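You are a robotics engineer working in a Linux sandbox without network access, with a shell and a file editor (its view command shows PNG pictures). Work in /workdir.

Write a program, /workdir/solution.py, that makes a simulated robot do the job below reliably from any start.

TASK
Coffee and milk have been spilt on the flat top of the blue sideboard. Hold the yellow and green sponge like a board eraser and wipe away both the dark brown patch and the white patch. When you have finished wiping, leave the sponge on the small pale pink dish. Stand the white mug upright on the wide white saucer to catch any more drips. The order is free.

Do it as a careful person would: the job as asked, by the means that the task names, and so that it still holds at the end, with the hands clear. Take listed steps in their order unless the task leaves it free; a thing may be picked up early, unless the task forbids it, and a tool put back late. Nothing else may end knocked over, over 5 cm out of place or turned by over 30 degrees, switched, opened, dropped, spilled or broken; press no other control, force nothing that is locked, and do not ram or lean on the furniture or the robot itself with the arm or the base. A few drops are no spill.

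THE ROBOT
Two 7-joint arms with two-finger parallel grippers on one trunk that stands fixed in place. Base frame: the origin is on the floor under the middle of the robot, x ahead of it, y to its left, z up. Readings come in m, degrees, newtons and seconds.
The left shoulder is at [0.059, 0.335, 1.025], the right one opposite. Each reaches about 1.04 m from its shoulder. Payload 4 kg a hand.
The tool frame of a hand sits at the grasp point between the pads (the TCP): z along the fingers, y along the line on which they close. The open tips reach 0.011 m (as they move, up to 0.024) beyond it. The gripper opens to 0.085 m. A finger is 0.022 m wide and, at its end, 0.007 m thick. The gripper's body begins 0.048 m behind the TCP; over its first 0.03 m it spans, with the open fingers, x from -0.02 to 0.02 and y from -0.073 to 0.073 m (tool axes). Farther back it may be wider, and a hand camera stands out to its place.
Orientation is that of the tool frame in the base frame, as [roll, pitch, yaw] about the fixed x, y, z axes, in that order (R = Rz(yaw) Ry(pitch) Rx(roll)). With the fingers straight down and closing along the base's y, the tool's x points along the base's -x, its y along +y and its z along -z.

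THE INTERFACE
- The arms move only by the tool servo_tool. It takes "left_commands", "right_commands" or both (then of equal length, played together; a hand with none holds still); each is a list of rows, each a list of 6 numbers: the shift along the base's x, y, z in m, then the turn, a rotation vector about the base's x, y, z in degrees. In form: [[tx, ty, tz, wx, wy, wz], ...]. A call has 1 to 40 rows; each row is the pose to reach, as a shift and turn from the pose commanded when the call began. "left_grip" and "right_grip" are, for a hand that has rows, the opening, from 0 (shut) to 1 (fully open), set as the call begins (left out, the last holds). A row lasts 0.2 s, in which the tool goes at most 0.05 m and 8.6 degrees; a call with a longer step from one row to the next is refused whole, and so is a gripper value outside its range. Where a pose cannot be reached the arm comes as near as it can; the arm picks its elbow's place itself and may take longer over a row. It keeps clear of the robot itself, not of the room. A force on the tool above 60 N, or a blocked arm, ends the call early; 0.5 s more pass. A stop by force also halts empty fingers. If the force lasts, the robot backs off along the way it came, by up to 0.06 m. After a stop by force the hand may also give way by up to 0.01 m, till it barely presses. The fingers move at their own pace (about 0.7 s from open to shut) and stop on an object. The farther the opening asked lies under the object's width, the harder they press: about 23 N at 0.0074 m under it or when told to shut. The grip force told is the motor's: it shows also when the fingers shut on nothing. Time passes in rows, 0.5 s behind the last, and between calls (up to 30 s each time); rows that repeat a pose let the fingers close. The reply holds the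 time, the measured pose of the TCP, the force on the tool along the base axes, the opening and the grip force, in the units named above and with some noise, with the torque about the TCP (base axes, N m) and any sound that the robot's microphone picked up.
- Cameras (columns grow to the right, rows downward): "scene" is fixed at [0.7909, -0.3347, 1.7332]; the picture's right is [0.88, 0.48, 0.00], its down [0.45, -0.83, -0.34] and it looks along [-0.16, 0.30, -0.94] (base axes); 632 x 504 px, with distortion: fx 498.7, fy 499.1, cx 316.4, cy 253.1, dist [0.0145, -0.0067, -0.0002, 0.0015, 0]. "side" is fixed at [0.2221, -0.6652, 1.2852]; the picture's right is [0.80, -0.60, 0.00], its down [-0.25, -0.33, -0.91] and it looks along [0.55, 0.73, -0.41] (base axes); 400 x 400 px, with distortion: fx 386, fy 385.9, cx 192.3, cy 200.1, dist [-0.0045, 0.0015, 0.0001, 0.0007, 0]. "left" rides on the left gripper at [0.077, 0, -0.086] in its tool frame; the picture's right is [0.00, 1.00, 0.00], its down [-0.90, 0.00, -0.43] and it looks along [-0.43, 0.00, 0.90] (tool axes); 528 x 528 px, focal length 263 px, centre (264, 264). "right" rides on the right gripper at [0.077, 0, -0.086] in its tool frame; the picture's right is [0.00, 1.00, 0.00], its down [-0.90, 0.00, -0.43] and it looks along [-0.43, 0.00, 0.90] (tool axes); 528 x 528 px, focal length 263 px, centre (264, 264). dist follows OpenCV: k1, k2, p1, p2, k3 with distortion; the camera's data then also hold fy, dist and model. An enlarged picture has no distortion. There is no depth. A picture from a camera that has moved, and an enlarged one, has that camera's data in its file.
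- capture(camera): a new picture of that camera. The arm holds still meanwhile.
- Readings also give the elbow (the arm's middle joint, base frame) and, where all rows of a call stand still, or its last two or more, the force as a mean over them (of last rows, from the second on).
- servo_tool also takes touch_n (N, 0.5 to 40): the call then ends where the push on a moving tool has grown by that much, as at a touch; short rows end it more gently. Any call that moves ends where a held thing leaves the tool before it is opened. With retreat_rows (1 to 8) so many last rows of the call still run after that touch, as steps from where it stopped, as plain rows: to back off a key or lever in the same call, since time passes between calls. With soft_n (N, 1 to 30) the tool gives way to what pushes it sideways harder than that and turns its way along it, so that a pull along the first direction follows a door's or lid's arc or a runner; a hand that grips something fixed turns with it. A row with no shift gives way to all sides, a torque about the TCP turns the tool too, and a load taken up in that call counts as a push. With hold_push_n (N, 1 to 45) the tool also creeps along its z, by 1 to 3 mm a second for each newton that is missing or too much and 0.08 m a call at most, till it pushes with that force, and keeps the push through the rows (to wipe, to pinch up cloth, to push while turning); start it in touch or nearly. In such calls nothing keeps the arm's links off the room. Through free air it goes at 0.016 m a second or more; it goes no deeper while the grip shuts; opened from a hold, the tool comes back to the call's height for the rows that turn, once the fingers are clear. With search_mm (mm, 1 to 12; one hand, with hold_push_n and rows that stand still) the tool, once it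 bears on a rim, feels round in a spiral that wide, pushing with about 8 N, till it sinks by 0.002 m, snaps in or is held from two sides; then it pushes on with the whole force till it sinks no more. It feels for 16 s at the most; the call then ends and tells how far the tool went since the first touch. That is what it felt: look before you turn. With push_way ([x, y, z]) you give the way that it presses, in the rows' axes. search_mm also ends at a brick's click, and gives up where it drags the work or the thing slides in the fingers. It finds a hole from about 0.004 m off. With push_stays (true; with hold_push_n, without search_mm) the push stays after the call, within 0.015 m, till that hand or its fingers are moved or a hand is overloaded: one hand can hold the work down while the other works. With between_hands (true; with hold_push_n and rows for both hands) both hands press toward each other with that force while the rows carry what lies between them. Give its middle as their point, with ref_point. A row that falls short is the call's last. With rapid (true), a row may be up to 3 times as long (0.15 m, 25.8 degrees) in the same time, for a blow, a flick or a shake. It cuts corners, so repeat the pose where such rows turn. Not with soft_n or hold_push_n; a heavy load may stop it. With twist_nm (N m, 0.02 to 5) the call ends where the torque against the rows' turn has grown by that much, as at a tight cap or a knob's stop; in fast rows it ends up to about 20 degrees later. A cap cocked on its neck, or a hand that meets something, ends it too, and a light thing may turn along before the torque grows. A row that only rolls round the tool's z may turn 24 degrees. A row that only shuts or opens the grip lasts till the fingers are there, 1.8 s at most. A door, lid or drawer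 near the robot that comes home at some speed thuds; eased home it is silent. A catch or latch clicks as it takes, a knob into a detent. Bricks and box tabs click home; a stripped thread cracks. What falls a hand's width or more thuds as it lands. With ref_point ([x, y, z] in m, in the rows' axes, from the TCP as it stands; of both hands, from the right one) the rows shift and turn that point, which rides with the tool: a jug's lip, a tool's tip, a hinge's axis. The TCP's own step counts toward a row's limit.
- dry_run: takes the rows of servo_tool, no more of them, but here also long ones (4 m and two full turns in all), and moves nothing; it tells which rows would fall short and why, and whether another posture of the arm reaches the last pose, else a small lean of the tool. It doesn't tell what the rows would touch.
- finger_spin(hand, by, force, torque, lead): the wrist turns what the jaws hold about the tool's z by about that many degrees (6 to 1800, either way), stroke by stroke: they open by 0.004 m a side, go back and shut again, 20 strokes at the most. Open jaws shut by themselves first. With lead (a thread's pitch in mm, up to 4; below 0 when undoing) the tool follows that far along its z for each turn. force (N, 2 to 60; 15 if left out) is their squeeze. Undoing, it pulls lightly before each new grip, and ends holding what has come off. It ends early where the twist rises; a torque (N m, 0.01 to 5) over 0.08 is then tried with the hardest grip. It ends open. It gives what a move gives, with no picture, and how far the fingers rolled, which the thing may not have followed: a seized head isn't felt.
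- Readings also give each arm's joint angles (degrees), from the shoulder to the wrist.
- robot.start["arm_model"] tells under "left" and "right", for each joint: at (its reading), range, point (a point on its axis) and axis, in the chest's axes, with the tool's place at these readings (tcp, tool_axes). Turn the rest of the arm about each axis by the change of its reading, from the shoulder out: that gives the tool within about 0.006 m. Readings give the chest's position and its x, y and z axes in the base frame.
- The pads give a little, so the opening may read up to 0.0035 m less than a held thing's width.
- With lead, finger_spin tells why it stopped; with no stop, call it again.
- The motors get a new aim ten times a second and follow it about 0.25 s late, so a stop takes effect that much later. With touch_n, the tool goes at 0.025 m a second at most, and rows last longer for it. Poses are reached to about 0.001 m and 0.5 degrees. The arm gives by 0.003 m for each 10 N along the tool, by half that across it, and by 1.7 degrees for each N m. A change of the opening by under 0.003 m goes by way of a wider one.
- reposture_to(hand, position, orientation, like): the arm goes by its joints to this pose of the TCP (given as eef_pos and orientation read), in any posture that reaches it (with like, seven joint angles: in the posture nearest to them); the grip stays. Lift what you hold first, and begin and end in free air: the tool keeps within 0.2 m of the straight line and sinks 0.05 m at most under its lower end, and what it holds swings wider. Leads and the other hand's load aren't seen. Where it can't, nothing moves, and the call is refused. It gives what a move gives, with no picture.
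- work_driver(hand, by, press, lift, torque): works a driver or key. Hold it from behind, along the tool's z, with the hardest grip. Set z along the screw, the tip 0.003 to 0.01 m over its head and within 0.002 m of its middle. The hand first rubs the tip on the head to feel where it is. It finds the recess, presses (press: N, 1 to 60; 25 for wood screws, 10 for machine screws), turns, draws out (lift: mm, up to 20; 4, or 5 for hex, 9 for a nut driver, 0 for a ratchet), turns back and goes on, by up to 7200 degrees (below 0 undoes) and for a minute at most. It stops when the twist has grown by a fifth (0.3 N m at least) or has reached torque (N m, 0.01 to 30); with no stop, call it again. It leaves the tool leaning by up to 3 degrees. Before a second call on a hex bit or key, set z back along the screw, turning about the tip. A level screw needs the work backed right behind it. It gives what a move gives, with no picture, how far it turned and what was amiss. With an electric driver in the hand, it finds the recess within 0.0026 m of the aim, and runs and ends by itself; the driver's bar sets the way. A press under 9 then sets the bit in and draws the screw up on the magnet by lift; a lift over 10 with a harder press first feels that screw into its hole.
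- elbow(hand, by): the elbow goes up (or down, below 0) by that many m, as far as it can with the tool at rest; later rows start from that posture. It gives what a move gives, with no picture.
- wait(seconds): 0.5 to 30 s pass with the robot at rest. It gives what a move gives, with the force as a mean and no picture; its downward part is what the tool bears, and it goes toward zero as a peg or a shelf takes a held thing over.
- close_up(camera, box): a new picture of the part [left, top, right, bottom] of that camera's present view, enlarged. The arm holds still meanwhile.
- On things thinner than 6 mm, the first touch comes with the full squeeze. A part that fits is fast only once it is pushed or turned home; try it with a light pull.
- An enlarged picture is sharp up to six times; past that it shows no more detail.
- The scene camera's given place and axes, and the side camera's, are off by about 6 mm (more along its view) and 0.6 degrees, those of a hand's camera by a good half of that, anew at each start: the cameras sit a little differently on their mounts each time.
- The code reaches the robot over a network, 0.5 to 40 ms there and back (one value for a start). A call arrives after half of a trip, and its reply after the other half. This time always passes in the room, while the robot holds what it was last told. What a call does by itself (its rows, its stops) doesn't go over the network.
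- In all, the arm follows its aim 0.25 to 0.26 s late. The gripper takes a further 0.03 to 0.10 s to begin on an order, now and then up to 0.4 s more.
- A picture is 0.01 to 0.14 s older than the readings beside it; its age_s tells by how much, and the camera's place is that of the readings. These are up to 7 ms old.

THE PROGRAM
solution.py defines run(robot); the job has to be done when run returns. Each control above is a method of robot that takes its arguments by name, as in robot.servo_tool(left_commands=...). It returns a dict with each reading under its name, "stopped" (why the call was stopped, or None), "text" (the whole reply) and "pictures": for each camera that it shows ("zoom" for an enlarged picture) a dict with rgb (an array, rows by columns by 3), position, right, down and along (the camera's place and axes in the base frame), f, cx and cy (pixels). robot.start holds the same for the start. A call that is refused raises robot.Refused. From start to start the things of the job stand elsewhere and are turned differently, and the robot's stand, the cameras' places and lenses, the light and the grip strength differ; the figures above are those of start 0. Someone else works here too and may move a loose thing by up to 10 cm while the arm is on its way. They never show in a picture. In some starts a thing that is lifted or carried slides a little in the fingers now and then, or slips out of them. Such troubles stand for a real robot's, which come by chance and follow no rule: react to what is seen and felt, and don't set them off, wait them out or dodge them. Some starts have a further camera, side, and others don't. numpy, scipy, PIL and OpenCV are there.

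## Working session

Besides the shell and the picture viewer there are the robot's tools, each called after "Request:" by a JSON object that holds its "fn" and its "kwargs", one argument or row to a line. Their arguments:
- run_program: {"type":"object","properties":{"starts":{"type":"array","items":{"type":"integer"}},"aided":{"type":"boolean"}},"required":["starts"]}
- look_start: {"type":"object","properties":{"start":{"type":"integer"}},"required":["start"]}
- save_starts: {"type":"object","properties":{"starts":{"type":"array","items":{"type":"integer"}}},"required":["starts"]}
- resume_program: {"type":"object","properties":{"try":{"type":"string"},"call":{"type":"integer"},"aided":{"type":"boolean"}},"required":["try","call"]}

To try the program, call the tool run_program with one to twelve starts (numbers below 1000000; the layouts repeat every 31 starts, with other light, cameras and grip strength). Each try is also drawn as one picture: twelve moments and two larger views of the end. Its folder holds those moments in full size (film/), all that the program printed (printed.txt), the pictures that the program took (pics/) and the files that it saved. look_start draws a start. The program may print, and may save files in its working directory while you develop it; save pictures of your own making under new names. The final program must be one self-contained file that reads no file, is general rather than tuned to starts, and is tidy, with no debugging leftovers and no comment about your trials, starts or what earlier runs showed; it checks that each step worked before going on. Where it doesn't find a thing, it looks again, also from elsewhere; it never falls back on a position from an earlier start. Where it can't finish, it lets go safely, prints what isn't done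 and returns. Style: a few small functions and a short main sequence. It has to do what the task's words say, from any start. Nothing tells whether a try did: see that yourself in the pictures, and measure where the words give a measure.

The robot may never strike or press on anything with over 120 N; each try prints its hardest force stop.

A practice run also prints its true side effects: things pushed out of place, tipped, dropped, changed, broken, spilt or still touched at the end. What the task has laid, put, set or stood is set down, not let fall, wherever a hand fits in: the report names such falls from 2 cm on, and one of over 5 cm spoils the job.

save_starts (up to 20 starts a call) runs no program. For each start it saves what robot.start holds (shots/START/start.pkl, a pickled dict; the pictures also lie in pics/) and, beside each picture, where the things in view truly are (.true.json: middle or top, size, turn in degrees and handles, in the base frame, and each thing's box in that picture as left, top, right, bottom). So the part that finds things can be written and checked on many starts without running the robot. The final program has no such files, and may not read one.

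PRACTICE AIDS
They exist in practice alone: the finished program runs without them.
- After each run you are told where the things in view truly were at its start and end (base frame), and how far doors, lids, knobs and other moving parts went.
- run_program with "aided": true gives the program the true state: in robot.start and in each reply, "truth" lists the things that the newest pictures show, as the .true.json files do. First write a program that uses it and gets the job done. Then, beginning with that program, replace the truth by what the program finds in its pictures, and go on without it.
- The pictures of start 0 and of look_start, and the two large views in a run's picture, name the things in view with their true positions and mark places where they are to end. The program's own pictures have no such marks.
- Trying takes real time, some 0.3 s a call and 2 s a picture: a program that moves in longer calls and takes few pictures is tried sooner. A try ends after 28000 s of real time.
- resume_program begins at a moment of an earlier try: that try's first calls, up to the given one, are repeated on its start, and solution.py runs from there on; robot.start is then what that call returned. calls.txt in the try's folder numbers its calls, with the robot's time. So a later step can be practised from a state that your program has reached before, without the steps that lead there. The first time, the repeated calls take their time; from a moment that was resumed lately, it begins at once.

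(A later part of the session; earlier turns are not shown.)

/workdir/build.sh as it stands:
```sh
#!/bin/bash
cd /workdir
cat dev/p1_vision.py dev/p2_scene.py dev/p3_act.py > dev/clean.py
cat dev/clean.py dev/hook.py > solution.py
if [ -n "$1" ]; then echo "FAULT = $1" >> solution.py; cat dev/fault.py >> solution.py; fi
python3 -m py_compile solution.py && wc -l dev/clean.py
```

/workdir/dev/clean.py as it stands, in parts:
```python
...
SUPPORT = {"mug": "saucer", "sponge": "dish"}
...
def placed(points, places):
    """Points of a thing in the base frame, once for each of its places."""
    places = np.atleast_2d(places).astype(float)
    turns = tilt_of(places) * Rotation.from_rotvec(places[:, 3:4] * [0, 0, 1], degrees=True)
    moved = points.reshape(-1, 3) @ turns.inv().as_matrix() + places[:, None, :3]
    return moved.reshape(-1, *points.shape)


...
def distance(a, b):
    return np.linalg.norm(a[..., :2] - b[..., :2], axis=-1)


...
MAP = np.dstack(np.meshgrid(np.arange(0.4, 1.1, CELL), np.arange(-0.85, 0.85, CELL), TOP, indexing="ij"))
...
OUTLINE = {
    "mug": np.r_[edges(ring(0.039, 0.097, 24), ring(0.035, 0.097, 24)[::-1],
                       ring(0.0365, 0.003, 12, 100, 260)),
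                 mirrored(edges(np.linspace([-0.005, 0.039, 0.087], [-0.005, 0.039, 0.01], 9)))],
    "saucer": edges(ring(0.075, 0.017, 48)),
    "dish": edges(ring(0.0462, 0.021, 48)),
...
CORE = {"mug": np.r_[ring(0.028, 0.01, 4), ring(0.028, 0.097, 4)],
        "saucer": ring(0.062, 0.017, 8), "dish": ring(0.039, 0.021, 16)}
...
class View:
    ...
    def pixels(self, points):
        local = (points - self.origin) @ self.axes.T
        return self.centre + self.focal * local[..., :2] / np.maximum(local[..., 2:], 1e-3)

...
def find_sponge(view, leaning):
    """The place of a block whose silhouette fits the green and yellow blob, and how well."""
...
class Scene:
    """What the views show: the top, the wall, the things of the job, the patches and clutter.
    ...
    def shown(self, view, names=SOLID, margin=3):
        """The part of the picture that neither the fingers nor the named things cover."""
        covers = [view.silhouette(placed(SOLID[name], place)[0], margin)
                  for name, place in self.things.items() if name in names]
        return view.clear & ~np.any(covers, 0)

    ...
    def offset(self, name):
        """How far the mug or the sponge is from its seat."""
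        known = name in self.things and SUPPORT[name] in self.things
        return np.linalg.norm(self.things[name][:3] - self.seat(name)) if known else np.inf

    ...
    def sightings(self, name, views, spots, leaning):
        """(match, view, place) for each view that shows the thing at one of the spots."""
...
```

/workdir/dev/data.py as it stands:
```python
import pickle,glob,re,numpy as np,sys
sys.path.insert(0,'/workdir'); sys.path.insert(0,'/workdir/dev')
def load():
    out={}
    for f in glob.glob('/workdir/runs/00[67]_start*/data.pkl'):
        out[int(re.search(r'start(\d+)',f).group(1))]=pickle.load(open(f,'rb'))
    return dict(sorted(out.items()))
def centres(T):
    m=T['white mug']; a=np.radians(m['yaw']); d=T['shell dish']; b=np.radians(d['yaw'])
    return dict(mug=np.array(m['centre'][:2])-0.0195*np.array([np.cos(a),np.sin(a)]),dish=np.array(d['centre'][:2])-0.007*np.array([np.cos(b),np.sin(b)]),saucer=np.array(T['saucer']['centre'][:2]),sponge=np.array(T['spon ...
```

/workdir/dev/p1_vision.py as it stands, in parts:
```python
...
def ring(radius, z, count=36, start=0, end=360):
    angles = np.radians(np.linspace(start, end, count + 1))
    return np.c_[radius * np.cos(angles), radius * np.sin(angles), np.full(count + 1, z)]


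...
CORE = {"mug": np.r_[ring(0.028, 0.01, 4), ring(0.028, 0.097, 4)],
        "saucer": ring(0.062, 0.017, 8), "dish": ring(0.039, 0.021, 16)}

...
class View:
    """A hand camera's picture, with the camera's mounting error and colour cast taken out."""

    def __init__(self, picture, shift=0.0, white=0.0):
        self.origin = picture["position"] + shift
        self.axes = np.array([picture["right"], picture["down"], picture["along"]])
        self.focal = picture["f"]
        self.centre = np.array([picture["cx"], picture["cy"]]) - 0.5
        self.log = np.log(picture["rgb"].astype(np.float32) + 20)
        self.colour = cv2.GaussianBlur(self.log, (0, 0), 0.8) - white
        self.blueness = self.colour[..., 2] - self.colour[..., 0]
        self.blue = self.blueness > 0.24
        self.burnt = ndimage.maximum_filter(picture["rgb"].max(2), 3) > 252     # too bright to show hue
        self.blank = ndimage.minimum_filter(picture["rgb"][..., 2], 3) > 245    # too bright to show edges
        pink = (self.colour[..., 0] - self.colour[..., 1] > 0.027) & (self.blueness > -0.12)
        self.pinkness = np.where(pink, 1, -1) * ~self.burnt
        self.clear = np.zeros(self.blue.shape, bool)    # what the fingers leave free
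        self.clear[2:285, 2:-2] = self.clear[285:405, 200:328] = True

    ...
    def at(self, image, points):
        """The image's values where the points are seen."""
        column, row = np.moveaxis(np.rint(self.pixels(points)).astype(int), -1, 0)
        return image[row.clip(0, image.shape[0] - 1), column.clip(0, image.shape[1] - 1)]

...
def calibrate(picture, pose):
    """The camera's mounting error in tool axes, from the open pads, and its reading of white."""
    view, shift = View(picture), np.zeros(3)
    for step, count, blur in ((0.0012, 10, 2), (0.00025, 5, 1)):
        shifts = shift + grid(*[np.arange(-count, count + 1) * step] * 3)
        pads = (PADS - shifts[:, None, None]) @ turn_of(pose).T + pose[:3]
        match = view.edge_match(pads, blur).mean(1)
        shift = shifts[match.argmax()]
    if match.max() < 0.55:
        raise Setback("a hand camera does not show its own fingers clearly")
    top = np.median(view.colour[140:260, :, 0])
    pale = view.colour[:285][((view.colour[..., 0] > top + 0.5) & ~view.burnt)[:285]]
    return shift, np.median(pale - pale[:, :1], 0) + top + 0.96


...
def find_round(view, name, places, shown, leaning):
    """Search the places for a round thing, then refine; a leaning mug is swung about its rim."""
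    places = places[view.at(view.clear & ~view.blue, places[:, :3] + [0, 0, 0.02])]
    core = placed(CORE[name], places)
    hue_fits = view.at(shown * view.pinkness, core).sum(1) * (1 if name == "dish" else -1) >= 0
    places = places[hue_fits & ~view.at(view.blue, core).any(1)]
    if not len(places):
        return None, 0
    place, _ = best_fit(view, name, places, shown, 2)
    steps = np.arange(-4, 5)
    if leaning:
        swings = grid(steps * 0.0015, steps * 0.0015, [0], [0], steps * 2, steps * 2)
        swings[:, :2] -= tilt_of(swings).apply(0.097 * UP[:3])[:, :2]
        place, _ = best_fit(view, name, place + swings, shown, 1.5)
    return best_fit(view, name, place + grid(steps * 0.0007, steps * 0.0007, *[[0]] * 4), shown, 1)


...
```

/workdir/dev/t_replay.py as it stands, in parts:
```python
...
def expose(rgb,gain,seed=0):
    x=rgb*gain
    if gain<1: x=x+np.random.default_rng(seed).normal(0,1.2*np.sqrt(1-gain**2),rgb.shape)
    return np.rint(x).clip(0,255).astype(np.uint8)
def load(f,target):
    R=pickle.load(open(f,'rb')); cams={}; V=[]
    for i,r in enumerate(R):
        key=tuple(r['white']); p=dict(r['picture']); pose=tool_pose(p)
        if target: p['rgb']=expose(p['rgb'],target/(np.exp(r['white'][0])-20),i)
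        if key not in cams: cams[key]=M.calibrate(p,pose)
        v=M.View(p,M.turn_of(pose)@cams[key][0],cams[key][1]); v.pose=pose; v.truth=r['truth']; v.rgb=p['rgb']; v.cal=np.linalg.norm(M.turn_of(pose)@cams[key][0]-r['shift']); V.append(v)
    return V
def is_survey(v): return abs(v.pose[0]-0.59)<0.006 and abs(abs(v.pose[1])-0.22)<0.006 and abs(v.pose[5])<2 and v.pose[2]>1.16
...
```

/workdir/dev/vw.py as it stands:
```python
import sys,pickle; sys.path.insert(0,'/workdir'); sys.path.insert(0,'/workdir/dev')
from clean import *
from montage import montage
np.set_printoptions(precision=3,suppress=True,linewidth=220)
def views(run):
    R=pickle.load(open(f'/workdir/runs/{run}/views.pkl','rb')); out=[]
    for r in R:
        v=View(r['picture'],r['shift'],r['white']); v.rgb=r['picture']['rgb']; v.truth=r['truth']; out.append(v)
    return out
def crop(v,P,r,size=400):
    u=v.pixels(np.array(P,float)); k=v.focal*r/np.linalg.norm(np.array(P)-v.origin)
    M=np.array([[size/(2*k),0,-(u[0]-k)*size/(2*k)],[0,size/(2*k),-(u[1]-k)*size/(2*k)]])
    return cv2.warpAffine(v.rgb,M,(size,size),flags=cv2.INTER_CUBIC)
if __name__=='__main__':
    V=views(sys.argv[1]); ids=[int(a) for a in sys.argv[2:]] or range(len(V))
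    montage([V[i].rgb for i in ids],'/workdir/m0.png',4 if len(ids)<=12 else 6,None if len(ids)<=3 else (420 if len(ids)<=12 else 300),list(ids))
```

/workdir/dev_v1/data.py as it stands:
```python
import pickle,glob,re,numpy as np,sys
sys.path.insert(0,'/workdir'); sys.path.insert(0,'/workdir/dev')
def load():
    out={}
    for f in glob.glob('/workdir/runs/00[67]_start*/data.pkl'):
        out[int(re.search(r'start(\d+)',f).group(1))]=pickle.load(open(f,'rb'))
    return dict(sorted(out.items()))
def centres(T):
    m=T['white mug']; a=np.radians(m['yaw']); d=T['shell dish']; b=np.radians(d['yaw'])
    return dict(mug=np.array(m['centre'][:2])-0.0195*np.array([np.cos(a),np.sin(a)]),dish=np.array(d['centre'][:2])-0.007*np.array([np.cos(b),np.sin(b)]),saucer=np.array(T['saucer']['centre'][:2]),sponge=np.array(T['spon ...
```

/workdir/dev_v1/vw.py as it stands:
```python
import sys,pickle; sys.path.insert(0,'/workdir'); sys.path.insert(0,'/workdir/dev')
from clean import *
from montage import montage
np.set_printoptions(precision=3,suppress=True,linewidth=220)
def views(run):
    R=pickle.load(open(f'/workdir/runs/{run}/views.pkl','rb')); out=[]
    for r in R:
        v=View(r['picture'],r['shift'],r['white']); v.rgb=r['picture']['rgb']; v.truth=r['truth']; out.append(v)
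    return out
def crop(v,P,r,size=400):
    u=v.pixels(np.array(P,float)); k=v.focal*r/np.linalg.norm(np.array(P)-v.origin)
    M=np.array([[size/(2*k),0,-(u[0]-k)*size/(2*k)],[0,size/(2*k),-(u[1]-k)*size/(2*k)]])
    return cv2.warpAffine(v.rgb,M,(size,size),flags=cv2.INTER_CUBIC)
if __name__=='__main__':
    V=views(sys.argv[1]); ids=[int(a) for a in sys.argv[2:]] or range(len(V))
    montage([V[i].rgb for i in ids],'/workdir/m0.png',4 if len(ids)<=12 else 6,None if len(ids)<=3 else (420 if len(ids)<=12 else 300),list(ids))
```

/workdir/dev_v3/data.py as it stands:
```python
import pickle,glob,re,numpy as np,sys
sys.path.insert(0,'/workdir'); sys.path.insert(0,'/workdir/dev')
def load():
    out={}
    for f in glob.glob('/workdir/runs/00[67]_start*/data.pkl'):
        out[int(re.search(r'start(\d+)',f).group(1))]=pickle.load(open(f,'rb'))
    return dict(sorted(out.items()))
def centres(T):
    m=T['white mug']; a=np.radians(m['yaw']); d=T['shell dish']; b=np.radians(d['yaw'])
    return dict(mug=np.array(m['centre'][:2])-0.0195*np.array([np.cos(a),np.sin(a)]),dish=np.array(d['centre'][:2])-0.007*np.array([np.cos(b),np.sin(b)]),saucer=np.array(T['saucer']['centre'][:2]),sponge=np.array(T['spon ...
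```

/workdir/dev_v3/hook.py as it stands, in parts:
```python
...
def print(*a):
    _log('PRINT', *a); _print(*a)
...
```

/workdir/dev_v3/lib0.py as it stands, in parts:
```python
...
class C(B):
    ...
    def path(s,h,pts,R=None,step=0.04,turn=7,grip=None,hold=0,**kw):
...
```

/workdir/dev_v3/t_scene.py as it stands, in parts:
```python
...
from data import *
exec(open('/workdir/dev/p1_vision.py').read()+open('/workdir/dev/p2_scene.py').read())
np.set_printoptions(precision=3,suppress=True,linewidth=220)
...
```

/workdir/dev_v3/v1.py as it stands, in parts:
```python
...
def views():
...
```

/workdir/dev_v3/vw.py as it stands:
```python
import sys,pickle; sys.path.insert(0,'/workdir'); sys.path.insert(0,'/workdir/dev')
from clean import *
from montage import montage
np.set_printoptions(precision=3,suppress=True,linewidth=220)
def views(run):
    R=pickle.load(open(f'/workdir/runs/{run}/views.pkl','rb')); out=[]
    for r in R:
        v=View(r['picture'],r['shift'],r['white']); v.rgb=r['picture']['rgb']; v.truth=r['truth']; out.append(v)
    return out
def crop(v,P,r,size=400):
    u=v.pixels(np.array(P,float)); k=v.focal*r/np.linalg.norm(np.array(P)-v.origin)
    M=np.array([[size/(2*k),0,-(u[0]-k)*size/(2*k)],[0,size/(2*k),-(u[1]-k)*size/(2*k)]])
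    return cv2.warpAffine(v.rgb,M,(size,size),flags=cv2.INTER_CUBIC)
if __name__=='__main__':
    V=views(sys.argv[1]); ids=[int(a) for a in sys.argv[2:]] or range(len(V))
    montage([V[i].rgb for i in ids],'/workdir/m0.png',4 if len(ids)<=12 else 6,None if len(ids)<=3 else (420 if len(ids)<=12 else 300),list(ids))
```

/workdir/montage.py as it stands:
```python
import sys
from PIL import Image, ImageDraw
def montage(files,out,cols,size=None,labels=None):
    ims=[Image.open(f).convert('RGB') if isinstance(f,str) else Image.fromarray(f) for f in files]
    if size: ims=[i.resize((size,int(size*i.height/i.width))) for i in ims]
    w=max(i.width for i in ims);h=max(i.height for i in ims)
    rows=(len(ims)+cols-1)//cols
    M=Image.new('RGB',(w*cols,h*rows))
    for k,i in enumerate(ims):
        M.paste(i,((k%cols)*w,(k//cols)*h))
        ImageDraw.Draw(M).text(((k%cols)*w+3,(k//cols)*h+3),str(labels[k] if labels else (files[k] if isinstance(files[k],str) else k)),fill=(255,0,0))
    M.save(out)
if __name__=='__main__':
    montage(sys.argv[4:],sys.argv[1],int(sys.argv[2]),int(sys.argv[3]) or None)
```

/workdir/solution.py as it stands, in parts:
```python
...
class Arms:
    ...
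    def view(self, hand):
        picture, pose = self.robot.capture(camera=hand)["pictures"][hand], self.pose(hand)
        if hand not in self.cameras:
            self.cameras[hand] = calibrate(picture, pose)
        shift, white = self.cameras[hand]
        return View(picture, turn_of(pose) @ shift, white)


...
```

```bash
cd /workdir && python3 - <<'EOF'
p='/workdir/dev/p1_vision.py'; s=open(p).read()
def rep(old,new):
    global s
    assert old in s, old
    s=s.replace(old,new)
rep('''    hue_fits = view.at(shown * view.pinkness, core).sum(1) * (1 if name == "dish" else -1) >= 0
    places = places[hue_fits & ~view.at(view.blue, core).any(1)]
''','''    pink = view.at(shown * view.pinkness, core).sum(1) > 0
    places = places[~view.at(view.blue, core).any(1) & (pink == (name == "dish"))]
''')
rep("shift=0.0, white=0.0","shift=0.0, white=200.0")
rep('''        self.log = np.log(picture["rgb"].astype(np.float32) + 20)
        self.colour = cv2.GaussianBlur(self.log, (0, 0), 0.8) - white
''','''        self.log = np.log(0.9 * picture["rgb"] / white + 0.1).astype(np.float32)
        self.colour = cv2.GaussianBlur(self.log, (0, 0), 0.8)
''')
rep('''    top = np.median(view.colour[140:260, :, 0])
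    pale = view.colour[:285][((view.colour[..., 0] > top + 0.5) & ~view.burnt)[:285]]
    return shift, np.median(pale - pale[:, :1], 0) + top + 0.96
''','''    upper = picture["rgb"][:285]
    level = 3.2 * np.median(upper[140:260, :, 0])       # white has so much more red than the blue top
    pale = upper[(upper[..., 0] > 0.55 * level) & ~view.burnt[:285]]
    return shift, level * np.median(pale / pale[:, :1], 0)
''')
rep("with the camera's mounting error and colour cast taken out","with the camera's mounting error, exposure and colour cast taken out")
open(p,'w').write(s)
EOF
./build.sh; cp dev/old.py solution.py; python3 dev/t_replay.py clean 0,310,90,270 > replay2.txt 2>&1; cat replay2.txt
```

```text
813 dev/clean.py
== target 0 clean 33 of 36
   017_start163 0 mug 8
   021_start220 end ['coffee', 'milk']
   021_start221 0 sponge 9 tilt; 4 sponge 11 tilt; 9 no sponge
    mug 2.8/5.1(126) dish 2.1/4.6(126) saucer 2.0/3.8(126) sponge 2.0/5.0(125) yaw 1.0/152.0(126) cmug 1.2/2.9(86) cyaw 1.0/2.0(86) hsaucer 2.9/6.3(37) csponge 1.2/2.6(84) hdish 3.4/12.2(36)
== target 310 clean 31 of 36
   017_start163 0 mug 7; 5 mug 7; 5 no dish
   021_start220 end ['coffee', 'milk']
   021_start221 0 sponge 9 tilt; 4 sponge 11 tilt; 9 no sponge
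   021_start257 10 dish 813; end ['sponge']
   026_start220 17 dish 154
    mug 2.4/5.0(126) dish 2.4/5.4(125) saucer 1.9/4.2(126) sponge 1.8/4.5(125) yaw 2.0/14.0(126) cmug 1.2/2.5(86) cyaw 1.0/3.0(86) hsaucer 2.7/6.3(37) csponge 1.1/2.5(84) hdish 3.4/12.2(35)
== target 90 clean 33 of 36
   017_start163 0 mug 8
   021_start220 end ['coffee', 'milk']
   021_start221 4 sponge 10 tilt; 9 no sponge
    mug 2.8/5.1(126) dish 2.2/4.6(126) saucer 2.0/3.8(126) sponge 1.8/5.2(125) yaw 1.0/154.2(126) cmug 1.2/2.9(86) cyaw 1.0/2.0(86) hsaucer 2.9/6.3(37) csponge 1.2/2.6(84) hdish 3.4/12.2(36)
== target 270 clean 31 of 36
   017_start163 0 mug 8
   021_start220 end ['coffee', 'milk']
   021_start221 0 sponge 9 tilt; 4 sponge 11 tilt; 9 no sponge
   026_start220 end ['mug']
   026_start358 13 dish 622; end ['sponge']
    mug 2.6/5.1(126) dish 2.3/4.5(126) saucer 2.0/3.8(126) sponge 1.9/4.9(125) yaw 1.0/152.0(126) cmug 1.2/2.9(86) cyaw 1.0/2.0(86) hsaucer 2.9/6.3(37) csponge 1.2/2.6(84) hdish 3.4/12.2(36)
```

```bash
cd /workdir && cat > dev/t_fd.py <<'EOF'
import sys; sys.argv=[sys.argv[0],'clean']
sys.path.insert(0,'/workdir/dev')
from t_replay import *
from clean import *
from montage import montage
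np.set_printoptions(precision=3,suppress=True,linewidth=220)
ims=[]
for run,i,t in (('021_start257',10,310),('026_start220',17,310),('026_start358',13,270),('026_start220',22,270),('017_start163',5,310)):
    V=load(f'/workdir/runs/{run}/views.pkl',t); S0=Scene(V[:2]); S=Scene(V[i:i+2],S0); c=centres(V[i+1].truth)
    print(run,i,S.things,c,V[i+1].truth['white mug'].get('tilt'),S.offset('mug'))
    spots=np.pad(MAP[S.inset>0],((0,0),(0,3)))
    F={id(v):(m,p) for m,v,p in S.sightings('dish',V[i:i+2],spots,False)}
    for v in V[i:i+2]:
        im=v.rgb.copy(); im[v.pinkness>0]=(255,0,255)
        if id(v) in F:
            m,p=F[id(v)]; print('   ',m,p,v.at(S.shown(v,SUPPORT,2)*v.pinkness,placed(CORE['dish'],p)[0]))
            for u in v.pixels(placed(OUTLINE['dish'][:,0],p)[0]): cv2.circle(im,tuple(np.rint(u).astype(int)),1,(255,0,0),-1)
        ims.append(im[:330])
montage(ims,'m0.png',4,450)
EOF
python3 dev/t_fd.py
```

```text
021_start257 10 {'saucer': array([  0.836,   0.144,   0.8  , -19.827,   0.   ,   0.   ]), 'dish': array([ 0.747,  0.462,  0.8  , 61.591,  0.   ,  0.   ]), 'sponge': array([ 0.867, -0.338,  0.826, -9.937, -0.   , -0.   ]), 'mug': array([  0.839,   0.147,   0.806, 111.   ,   0.   ,   0.   ])} {'mug': array([0.839, 0.144]), 'dish': array([ 0.865, -0.342]), 'saucer': array([0.835, 0.142]), 'sponge': array([ 0.867, -0.34 ])} 0 0.003937722944681433
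    0.35609413680004925 [ 0.747  0.462  0.8   61.591  0.     0.   ] [ 0  0  0  0  0  0  0  0  0  0  0  0  0 -1 -1 -1  0]
    0.35297254927607685 [  0.864  -0.34    0.8   -25.371   0.      0.   ] [0 0 0 0 0 1 0 0 0 0 0 0 0 0 0 0 0]
026_start220 17 {'saucer': array([ 0.863, -0.067,  0.8  , 32.166,  0.   ,  0.   ]), 'dish': array([ 0.87 , -0.098,  0.8  , 25.894,  0.   ,  0.   ]), 'sponge': array([ 0.808, -0.239,  0.826,  0.978, -0.   , -0.   ]), 'mug': array([  0.856,  -0.067,   0.806, 171.   ,   0.   ,   0.   ])} {'mug': array([ 0.856, -0.065]), 'dish': array([ 0.814, -0.242]), 'saucer': array([ 0.865, -0.066]), 'sponge': array([ 0.812, -0.238])} 0 0.007471800995694393
    0.3202417688298424 [ 0.87  -0.098  0.8   25.894  0.     0.   ] [ 0  0  0  0  0  0  0  0 -1  0  0  0  0  0  0 -1  0]
026_start358 13 {'saucer': array([  0.921,  -0.116,   0.8  , -47.659,   0.   ,   0.   ]), 'dish': array([ 0.798,  0.36 ,  0.8  , 37.99 ,  0.   ,  0.   ]), 'sponge': array([  0.75 ,  -0.259,   0.826, 168.635,  -0.   ,  -0.   ]), 'mug': array([  0.924,  -0.115,   0.806, 150.   ,   0.   ,   0.   ])} {'mug': array([ 0.925, -0.116]), 'dish': array([ 0.748, -0.259]), 'saucer': array([ 0.921, -0.117]), 'sponge': array([ 0.75 , -0.259])} 0 0.003191493998375154
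    0.33527948506383015 [ 0.798  0.36   0.8   37.99   0.     0.   ] [ 0  0  0  0  0  0  0  0  0  0  0  0  0  0 -1 -1  0]
    0.3121753615490334 [  0.748  -0.259   0.8   -15.325   0.      0.   ] [0 0 0 0 1 0 0 0 0 0 0 0 1 0 0 0 0]
026_start220 22 {'saucer': array([ 0.863, -0.067,  0.8  , 32.27 ,  0.   ,  0.   ]), 'dish': array([ 0.814, -0.243,  0.8  , -6.041,  0.   ,  0.   ]), 'sponge': array([ 0.809, -0.239,  0.826,  0.881, -0.   , -0.   ]), 'mug': array([  0.855,  -0.069,   0.806, 162.   ,   0.   ,   0.   ])} {'mug': array([ 0.854, -0.066]), 'dish': array([ 0.814, -0.242]), 'saucer': array([ 0.865, -0.066]), 'sponge': array([ 0.812, -0.238])} 3 0.008084596432194863
    0.34947404716316244 [ 0.814 -0.243  0.8   -6.041  0.     0.   ] [0 0 0 0 0 0 0 0 0 0 0 0 1 1 0 0 0]
017_start163 5 {'saucer': array([  0.846,  -0.114,   0.8  , -55.358,   0.   ,   0.   ]), 'sponge': array([  0.674,  -0.243,   0.8  , -16.227,  -0.   ,  -0.   ]), 'mug': array([  0.848,  -0.114,   0.806, 159.   ,   0.   ,   0.   ])} {'mug': array([ 0.853, -0.119]), 'dish': array([ 0.845, -0.341]), 'saucer': array([ 0.85 , -0.117]), 'sponge': array([ 0.673, -0.242])} 0 0.0025961509971494873
```

View /workdir/m0.png

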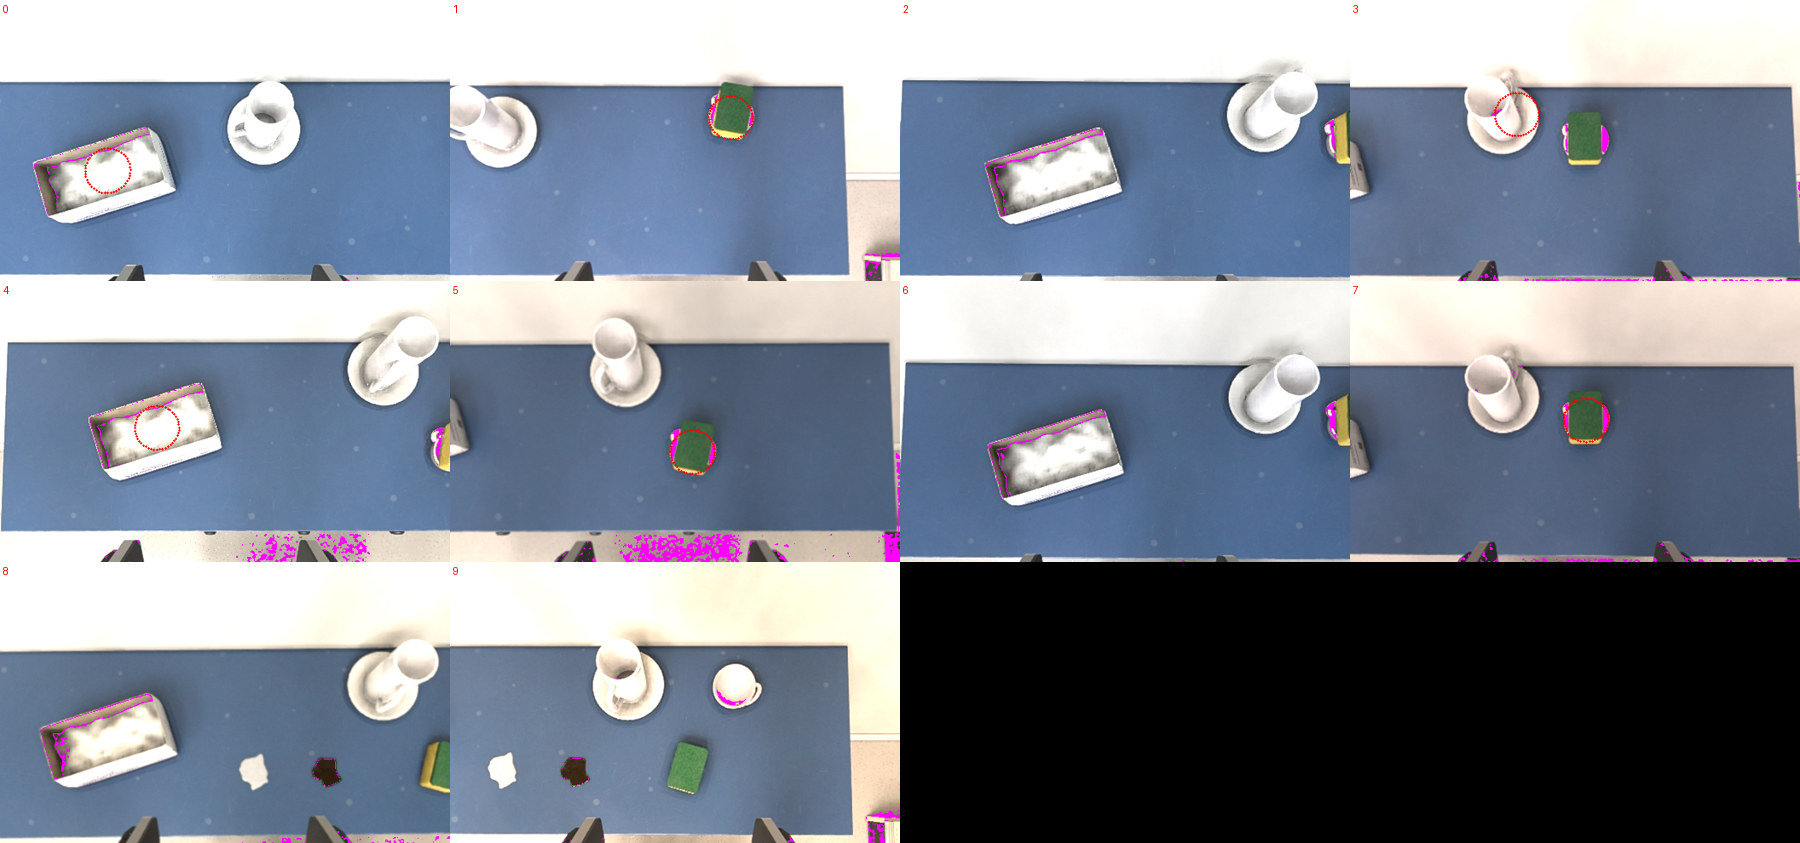

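```bash
cd /workdir && grep -E "^PRINT|view |locate mug|plan_grasp [0-9]|plan_seat [0-9]|touch_down [0-9]|_grip'|touch_n" runs/026_start220/log.txt | sed -e 's/onge\[[^]]*\] dish\[[^]]*\]//; s/ box\[.*//; s/ q \[.*//' | cut -c1-210 | sed -n 18,120p; cat dev/summ.py
```

```text
  #24 t 52.6 r 6 {'right_grip': 0.7764705882352941} [0.8102, 0.1476, 0.876] [-179.9, -40.0, 29.9] F [-0.8, 0.1, 0.8] T [0.01, -0.01, -0.02] w 0.0765 39.4
< plan_seat 0.0s [ 0.863 -0.068  0.882  0.    40.     0.   ]
PRINT Setback: the mug does not hang free in the fingers
  #28 t 57.6 r 7 {'touch_n': 3} [0.8126, 0.1481, 0.9136] [-179.6, -40.9, 30.1] F [0.4, -0.1, 1.1] T [0.02, -0.01, 0.0] w 0.067 4.9
< touch_down 0.0s 0.03759999999999997
  #29 t 59.7 r 6 {'right_grip': 1.0} [0.8125, 0.1482, 0.9126] [-179.7, -40.9, 30.1] F [0.5, -0.1, -0.3] T [0.0, 0.04, 0.0] w 0.0853 0.0
    view 7   mug[0.815,0.14,0.849,3.0,0] ucer[0.865,-0.066,0.81,173.0,0] 
    view 8   mug[0.815,0.14,0.849,3.0,0] ucer[0.865,-0.066,0.81,173.0,0] 
    locate mug True [0.795 0.137 0.8   0.    0.    0.   ]
< plan_grasp 2.9s ('right', array([ 0.   ,  0.   ,  0.076,  0.   , 40.   , 25.   ]), array([ 0.795,  0.137,  0.876,  0.   , 40.   , 25.   ]))
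    view 9   mug[0.815,0.14,0.849,3.0,0] ucer[0.865,-0.066,0.81,173.0,0] 
    locate mug True [0.796 0.138 0.8   3.    0.    0.   ]
< plan_grasp 1.0s ('right', array([ 0.   ,  0.   ,  0.076,  0.   , 40.   , 25.   ]), array([ 0.796,  0.138,  0.876,  0.   , 40.   , 25.   ]))
    view 10   mug[0.815,0.14,0.849,3.0,0] ucer[0.865,-0.066,0.81,173.0,0] 
    locate mug True [0.796 0.139 0.8   3.    0.    0.   ]
  #44 t 86.6 r 9 {'touch_n': 4} [0.7968, 0.139, 0.8768] [180.0, -40.0, 24.9] F [-0.3, 0.8, -0.4] T [0.0, 0.0, -0.03] w 0.0853 0.2
  #45 t 88.6 r 6 {'right_grip': 0.7764705882352941} [0.7967, 0.1391, 0.8771] [180.0, -40.0, 24.9] F [-0.6, 0.6, 0.0] T [0.04, 0.04, 0.0] w 0.0761 36.3
< plan_seat 0.0s [ 0.863 -0.068  0.882  0.    40.     0.   ]
  #48 t 101.0 r 14 {'touch_n': 2} [0.8641, -0.0682, 0.9068] [-179.9, -39.7, 0.2] F [0.8, 0.5, -3.0] T [0.03, 0.03, -0.03] w 0.0753 34.3
    view 11   mug[0.877,-0.076,0.875,-25.0,4] ucer[0.865,-0.066,0.81,173.0,0] 
  #52 t 106.3 r 7 {'touch_n': 3} [0.8653, -0.0668, 0.8872] [-179.8, -40.0, 0.2] F [0.5, 0.7, -0.3] T [0.04, 0.02, 0.0] w 0.0753 34.1
< touch_down 0.0s 0.011199999999999988
  #53 t 108.2 r 6 {'right_grip': 1.0} [0.8645, -0.0681, 0.8873] [-179.7, -40.0, 0.1] F [0.1, 0.2, -0.6] T [-0.01, -0.02, -0.01] w 0.0852 0.1
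    view 12   mug[0.874,-0.074,0.855,-26.0,0] ucer[0.865,-0.066,0.81,173.0,0] 
    view 13   mug[0.874,-0.074,0.855,-26.0,0] ucer[0.865,-0.066,0.81,173.0,0] 
    locate mug True [  0.855  -0.068   0.806 156.      0.      0.   ]
< plan_grasp 1.7s ('right', array([  0.   ,   0.   ,   0.032,   0.   ,  20.   , -13.785]), array([  0.66 ,  -0.222,   0.832,   0.   ,  20.   , -13.785]))
    view 14   mug[0.874,-0.074,0.855,-26.0,0] ucer[0.865,-0.066,0.81,173.0,0] 
< plan_grasp 0.9s ('right', array([  0.   ,   0.   ,   0.032,   0.   ,  20.   , -14.749]), array([  0.661,  -0.221,   0.832,   0.   ,  20.   , -14.749]))
    view 15   mug[0.874,-0.074,0.855,-26.0,0] ucer[0.865,-0.066,0.81,173.0,0] 
  #69 t 132.7 r 9 {'touch_n': 4} [0.6611, -0.2203, 0.8324] [179.7, -19.8, -14.7] F [-0.3, 0.1, -1.0] T [0.0, 0.02, -0.04] w 0.0852 0.1
  #70 t 135.0 r 6 {'right_grip': 0.4823529411764706} [0.6612, -0.2196, 0.8363] [179.9, -20.3, -14.8] F [-1.3, 0.2, 3.9] T [0.0, 0.02, 0.01] w 0.0426 6.2
  #74 t 145.6 r 7 {'touch_n': 2} [0.6844, 0.0173, 0.8394] [-179.9, -20.0, 29.7] F [-0.1, -0.7, 0.9] T [-0.01, -0.04, 0.01] w 0.0429 6.4
< touch_down 0.0s 0.007399999999999962
  #82 t 181.5 r 7 {'touch_n': 2} [0.6706, -0.1434, 0.8395] [-180.0, -20.1, 20.2] F [-0.6, 0.2, 0.4] T [-0.01, -0.01, -0.02] w 0.0427 6.1
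< touch_down 0.0s 0.007499999999999951
< plan_seat 0.0s [ 0.812 -0.24   0.858  0.    20.     0.   ]
    view 16   mug[0.874,-0.074,0.855,-26.0,0] ucer[0.865,-0.066,0.81,173.0,0] 
  #91 t 215.2 r 8 {'touch_n': 2} [0.812, -0.239, 0.8634] [-180.0, -19.9, 0.2] F [-0.1, 0.4, 1.6] T [0.03, 0.0, 0.01] w 0.0426 5.6
< touch_down 0.0s 0.03139999999999987
  #92 t 217.3 r 6 {'right_grip': 1.0} [0.8114, -0.2389, 0.8634] [-180.0, -19.9, 0.1] F [0.2, 0.9, -0.2] T [0.0, 0.0, 0.01] w 0.0852 0.1
    view 17   mug[0.874,-0.074,0.855,-26.0,0] ucer[0.865,-0.066,0.81,173.0,0] 
    view 18   mug[0.874,-0.074,0.855,-26.0,0] ucer[0.865,-0.066,0.81,173.0,0] 
    locate mug True [  0.855  -0.067   0.806 165.      0.      0.   ]
< plan_grasp 2.1s ('right', array([ 0.   ,  0.   ,  0.076,  0.   , 35.   ,  0.   ]), array([ 0.855, -0.067,  0.882,  0.   , 35.   ,  0.   ]))
    view 19   mug[0.874,-0.074,0.855,-26.0,0] ucer[0.865,-0.066,0.81,173.0,0] 
    locate mug True [  0.856  -0.066   0.806 330.      0.      0.   ]
< plan_grasp 1.6s ('right', array([ 0.   ,  0.   ,  0.076,  0.   , 40.   ,  0.   ]), array([ 0.856, -0.066,  0.882,  0.   , 40.   ,  0.   ]))
    view 20   mug[0.874,-0.074,0.855,-26.0,0] ucer[0.865,-0.066,0.81,173.0,0] 
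    locate mug True [  0.87   -0.068   0.802 330.     -2.     -8.   ]
  #108 t 244.5 r 14 {'touch_n': 4} [0.8602, -0.0689, 0.8768] [176.9, -47.8, 1.9] F [-0.6, 0.2, 1.0] T [0.0, 0.03, 0.01] w 0.0852 0.1
  #109 t 246.7 r 6 {'right_grip': 0.7764705882352941} [0.8602, -0.0683, 0.8764] [177.4, -47.8, 1.7] F [0.5, 0.8, 1.6] T [0.13, 0.06, 0.02] w 0.0756 36.2
< plan_seat 0.0s [ 0.863 -0.067  0.882  0.    40.     0.   ]
  #113 t 252.1 r 4 {'touch_n': 2} [0.8626, -0.0669, 0.9053] [-179.7, -39.9, 0.0] F [0.5, 0.0, -4.0] T [-0.01, 0.01, 0.01] w 0.0756 36.0
    view 21   mug[0.875,-0.074,0.882,-26.0,7] ucer[0.865,-0.066,0.81,173.0,0] 
  #117 t 256.7 r 7 {'touch_n': 3} [0.8625, -0.0674, 0.8794] [-179.7, -40.0, 0.0] F [-0.2, 0.7, -1.7] T [0.01, -0.03, 0.02] w 0.0751 34.3
< touch_down 0.0s 0.0033999999999999586
  #118 t 258.6 r 6 {'right_grip': 1.0} [0.8625, -0.0674, 0.8793] [-179.7, -40.0, 0.0] F [-0.1, -0.9, -0.5] T [-0.01, 0.05, 0.0] w 0.0853 0.0
    view 22   mug[0.872,-0.075,0.855,-26.0,3] ucer[0.865,-0.066,0.81,173.0,0] 
    view 23   mug[0.872,-0.075,0.855,-26.0,3] ucer[0.865,-0.066,0.81,173.0,0] 
    locate mug True [  0.856  -0.069   0.806 168.      0.      0.   ]
PRINT Done.
import sys,re,glob,ast; sys.path.insert(0,'/workdir/dev')
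from vw import *
def num(s): return np.array(ast.literal_eval(s),float)
def body(T):
    m=T['white mug']; a=np.radians(m['yaw']); d=T['shell dish']; b=np.radians(d['yaw'])
    return dict(mug=np.array(m['centre'][:2])-0.0195*np.array([np.cos(a),np.sin(a)]),dish=np.array(d['centre'][:2])-0.007*np.array([np.cos(b),np.sin(b)]),saucer=np.array(T['saucer']['centre'][:2]),sponge=np.array(T['sponge']['centre'][:2]))
if __name__=='__main__':
  ims=[];lab=[]
  runs=sorted((r for p in sys.argv[1:] for r in glob.glob(f'/workdir/runs/{p}*')),key=lambda r:(r.split('/')[-1][:3],int(r.split('start')[1])))
  for r in runs:
    name=r.split('/')[-1]; L=open(r+'/log.txt').read().split('\n'); V=views(name); txt=name
    if V[-1].truth:
        c=body(V[-1].truth); txt+=' mug %.0f(t%s) sp %.0f'%(distance(c['mug'],c['saucer'])*1e3,V[-1].truth['white mug']['tilt'],distance(c['sponge'],c['dish'])*1e3)
    big=[];snd=[]
    for l in L:
        m=re.match(r'\s+#(\d+) t .*? F (\[.*?\]) T (\[.*?\]) w (\S+) (\S+)',l)
        if m:
            F=num(m[2])
            if 'hold_push' not in l and 'stopped' not in l and np.linalg.norm(F)>(6.5 if '_grip' in l else 4.2): big.append('#%s%s'%(m[1],F.tolist()))
            if 'hold_push' in l and np.linalg.norm(F)>11: big.append('#%s%s'%(m[1],F.tolist()))
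            if "['" in l: snd.append('#'+m[1]+l[l.index("['"):][:80])
    txt+=' td '+' '.join('%.0f'%(float(l.split()[-1])*1e3) for l in L if l.startswith('< touch_down'))
    txt+=' lift '+' '.join('%.3f'%float(l.split('[[')[1].split()[2]) for l in L if l.startswith('< plan_carry'))
    txt+=' grasp '+' '.join(re.sub(r"\s|array|[\(\)\[\]']",'',l.split('s (')[1].split('array')[0]+l.split('array')[2]).replace('.,',',') for l in [l for l in L if l.startswith('< plan_grasp')][1::2])
    txt+=' dryfail %d'%sum('dry' in l and 'every row' not in l for l in L)
    print(txt,big or '',snd or '',[l[6:].replace('Setback: ','')[:60] for l in L if l.startswith('PRINT') and 'Done.' not in l] or '')
    p=[l for l in L if l.startswith('< survey')][0]; m=re.findall(r"'(?:coffee|milk)', array\((\[.*?\])\)",p); P=np.mean([num(x) for x in m],0)
    ims.append(crop(V[-2],[P[0]+.06,P[1]-.02,.8],.2,380)); lab.append(name)
  montage(ims,'/workdir/m0.png',5,None,lab)
```

```bash
cd /workdir && python3 - <<'EOF'
p='/workdir/dev/p1_vision.py'; s=open(p).read()
def rep(old,new):
    global s
    assert old in s, old
    s=s.replace(old,new)
rep("view.at(shown * view.pinkness, core).sum(1) > 0","view.at(shown * view.pinkness, core).sum(1) > 2")
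rep('''"dish": ring(0.039, 0.021, 16)}''','''"dish": np.r_[ring(0.039, 0.021, 16), ring(0.032, 0.021, 12)]}''')
open(p,'w').write(s)
EOF
./build.sh; cp dev/old.py solution.py; python3 dev/t_replay.py clean 310,270,0 > replay3.txt 2>&1; cat replay3.txt
```

```text
813 dev/clean.py
== target 310 clean 32 of 36
   017_start160 10 dish 10
   017_start163 0 mug 7; 5 mug 7; 5 no dish
   021_start220 end ['coffee', 'milk']
   021_start221 0 sponge 9 tilt; 4 sponge 11 tilt; 9 no sponge
    mug 2.4/5.0(126) dish 2.1/4.5(125) saucer 1.9/4.2(126) sponge 1.8/4.5(125) yaw 2.0/14.0(126) cmug 1.2/2.5(86) cyaw 1.0/3.0(86) hsaucer 2.7/6.3(37) csponge 1.1/2.5(84) hdish 3.2/12.2(35)
== target 270 clean 31 of 36
   017_start160 10 dish 10
   017_start163 0 mug 8
   021_start220 end ['coffee', 'milk']
   021_start221 0 sponge 9 tilt; 4 sponge 11 tilt; 9 no sponge
   026_start220 end ['mug']
    mug 2.6/5.1(126) dish 2.3/5.5(126) saucer 2.0/3.8(126) sponge 1.9/4.9(125) yaw 1.0/152.0(126) cmug 1.2/2.9(86) cyaw 1.0/2.0(86) hsaucer 2.9/6.3(37) csponge 1.2/2.6(84) hdish 3.4/12.2(36)
== target 0 clean 32 of 36
   017_start160 10 dish 10
   017_start163 0 mug 8
   021_start220 end ['coffee', 'milk']
   021_start221 0 sponge 9 tilt; 4 sponge 11 tilt; 9 no sponge
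    mug 2.8/5.1(126) dish 2.1/4.6(126) saucer 2.0/3.8(126) sponge 2.0/5.0(125) yaw 1.0/152.0(126) cmug 1.2/2.9(86) cyaw 1.0/2.0(86) hsaucer 2.9/6.3(37) csponge 1.2/2.6(84) hdish 3.4/12.2(36)
```

```bash
cd /workdir && python3 - <<'EOF'
p='dev/t_replay.py'; s=open(p).read()
s=s.replace('''        if target: p['rgb']=expose(''','''        if target<0:
            x=p['rgb'].astype(float); g=np.random.default_rng(i)
            if target==-1: x=cv2.GaussianBlur(x,(0,0),1.1)+g.normal(0,1,x.shape)
            if target==-2: x=x+g.normal(0,4,x.shape)
            if target==-3: x=x*[1.1,0.98,0.85]
            if target==-4: x=x*[0.88,1.03,1.12]
            if target==-5: x=255*(x/255)**1.25
            if target==-6: x=255*(x/255)**0.8
            if target==-7: x=x.mean(2,keepdims=True)+(x-x.mean(2,keepdims=True))*0.8
            p['rgb']=np.rint(x).clip(0,255).astype(np.uint8)
        elif target: p['rgb']=expose(''')
open(p,'w').write(s)
EOF
B="026 020" python3 dev/t_replay.py clean -1,-2,-3,-4,-5,-6,-7 > replay4.txt 2>&1; cat replay4.txt
```

```text
== target -1 clean 18 of 18
    mug 2.7/5.0(68) dish 2.1/4.2(68) saucer 2.1/3.6(68) sponge 2.4/4.6(68) yaw 1.0/4.0(68) cmug 1.3/2.9(54) cyaw 1.0/2.3(54) hsaucer 2.2/5.7(20) csponge 0.8/2.4(36) hdish 4.0/9.1(18)
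== target -2 clean 5 of 18
   020_start172 end ['milk']
   020_start199 end ['milk']
   020_start203 end ['milk']
   020_start234 end ['milk']
   020_start265 end ['milk']
   026_start220 end ['milk']
   026_start310 end ['milk']
   026_start317 end ['coffee', 'milk']
   026_start328 end ['milk']
   026_start329 end ['milk']
   026_start354 end ['milk']
   026_start355 end ['milk']
   026_start358 end ['milk']
    mug 2.4/5.2(68) dish 2.0/4.4(68) saucer 2.1/3.6(68) sponge 2.0/4.2(68) yaw 1.0/4.0(68) cmug 1.1/2.6(54) cyaw 1.0/3.0(54) hsaucer 2.7/5.6(20) csponge 0.9/2.8(36) hdish 3.7/7.4(18)
== target -3 clean 18 of 18
    mug 2.5/4.9(68) dish 2.1/4.6(68) saucer 2.1/3.7(68) sponge 2.0/3.9(68) yaw 1.0/4.0(68) cmug 1.1/2.9(54) cyaw 1.0/3.0(54) hsaucer 2.8/5.6(20) csponge 0.9/2.7(36) hdish 3.4/7.3(18)
== target -4 clean 18 of 18
    mug 2.5/5.0(68) dish 1.9/4.4(68) saucer 2.1/3.7(68) sponge 2.0/4.0(68) yaw 1.0/4.0(68) cmug 1.1/2.9(54) cyaw 1.0/3.0(54) hsaucer 2.8/5.5(20) csponge 0.9/2.6(36) hdish 3.4/7.3(18)
== target -5 clean 17 of 18
   026_start322 10 sponge 8
    mug 2.5/5.0(68) dish 2.4/4.9(68) saucer 2.1/3.8(68) sponge 2.6/6.4(68) yaw 1.0/4.0(68) cmug 1.1/2.9(54) cyaw 1.0/3.0(54) hsaucer 2.7/5.6(20) csponge 1.1/3.0(36) hdish 3.6/8.1(18)
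== target -6 clean 15 of 18
   020_start172 3 sponge 9; 8 sponge 8; 13 sponge 8
   026_start329 end ['sponge']
   026_start358 end ['sponge']
    mug 2.5/5.1(68) dish 2.2/4.7(68) saucer 2.1/3.6(68) sponge 3.9/7.8(68) yaw 1.0/4.0(68) cmug 1.1/2.6(54) cyaw 1.0/3.0(54) hsaucer 2.8/5.1(20) csponge 0.8/2.0(36) hdish 3.4/7.4(18)
== target -7 clean 15 of 18
   020_start172 0 sponge 11; 3 sponge 10; 8 sponge 10; 13 sponge 9; 18 sponge 9; end ['sponge']
   026_start329 end ['sponge']
   026_start358 0 sponge 9; end ['sponge']
    mug 2.5/5.1(68) dish 2.4/5.0(68) saucer 2.2/3.5(68) sponge 4.3/9.3(68) yaw 1.0/4.0(68) cmug 1.1/2.9(54) cyaw 1.0/3.0(54) hsaucer 2.7/5.1(20) csponge 0.8/2.0(36) hdish 4.1/8.1(18)
```

```bash
cd /workdir && cat > dev/t_marg.py <<'EOF'
import sys; sys.argv=[sys.argv[0],'clean']+sys.argv[1:]
sys.path.insert(0,'/workdir/dev')
from t_replay import *
from clean import *
np.set_printoptions(precision=3,suppress=True,linewidth=220)
def job(a):
    f,t=a
    try: V=load(f,t)
    except Exception as e: return []
    if not (is_survey(V[0]) and is_survey(V[-1]) and is_survey(V[-2])): return []
    out=[]; name=f.split('/')[-2]
    for i in (0,1,-2,-1):
        T=V[1 if i>=0 else -1].truth
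        if 'sponge' not in T: continue
        c=np.array(T['sponge']['centre']); p,m=find_sponge(V[i],False)
        if p is not None and m>0.6: out.append(('z0' if c[2]<0.82 else 'z1',(p[2]-c[2]+0.016)*1e3,name)); out.append(('m',m,name)); out.append(('xy',distance(p,c)*1e3,name))
    if 'Done.' in open(f[:-9]+'printed.txt').read():
        S0=Scene(V[:2]); S=Scene(V[-2:],S0); out.append(('offset',S.offset('sponge')*1e3,name))
        for n,patch in S.patches.items():
            for v in V[-2:]:
                shown=S.shown(v); around=MAP[distance(MAP,patch.mean(0))<0.085]; clean=v.at(v.blueness,around)[v.at(shown&v.blue,around)]
                if len(clean): out.append((n,v.at(shown&(v.blueness<0.89*np.median(clean)),patch).sum(),name))
    return out
if __name__=='__main__':
    from multiprocessing import Pool
    runs=[f for f in sorted(glob.glob('/workdir/runs/*/views.pkl')) if f.split('/')[-2][:3] in os.environ.get('B','012 013 014 015 016 017 020 021 026').split()]
    with Pool(2) as P:
      for t in map(int,sys.argv[2].split(',')):
        E=sum(P.map(job,[(f,t) for f in runs],1),[]); print('target',t)
        for k in ('z0','z1','m','xy','offset','coffee','milk'):
            x=sorted(e[1:] for e in E if e[0]==k); print('  ',k,len(x),np.percentile([a for a,_ in x],[0,5,50,95,100]),x[0][1],x[-1][1])
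EOF
python3 dev/t_marg.py 0
```

```text
target 0
   z0 84 [-9.728 -4.814 -1.356  2.645  6.796] 021_start221 017_start170
   z1 71 [-7.502 -3.584 -0.189  5.856 12.455] 012_start94 016_start129
   m 155 [0.608 0.764 0.862 0.905 0.924] 021_start221 026_start316
   xy 155 [0.055 0.496 2.252 5.751 8.953] 015_start103 017_start167
   offset 65 [ 0.343  0.676  3.801  9.775 16.982] 012_start62 016_start131
   coffee 130 [0. 0. 0. 0. 0.] 012_start102 026_start358
   milk 130 [0. 0. 0. 0. 0.] 012_start102 026_start358
```

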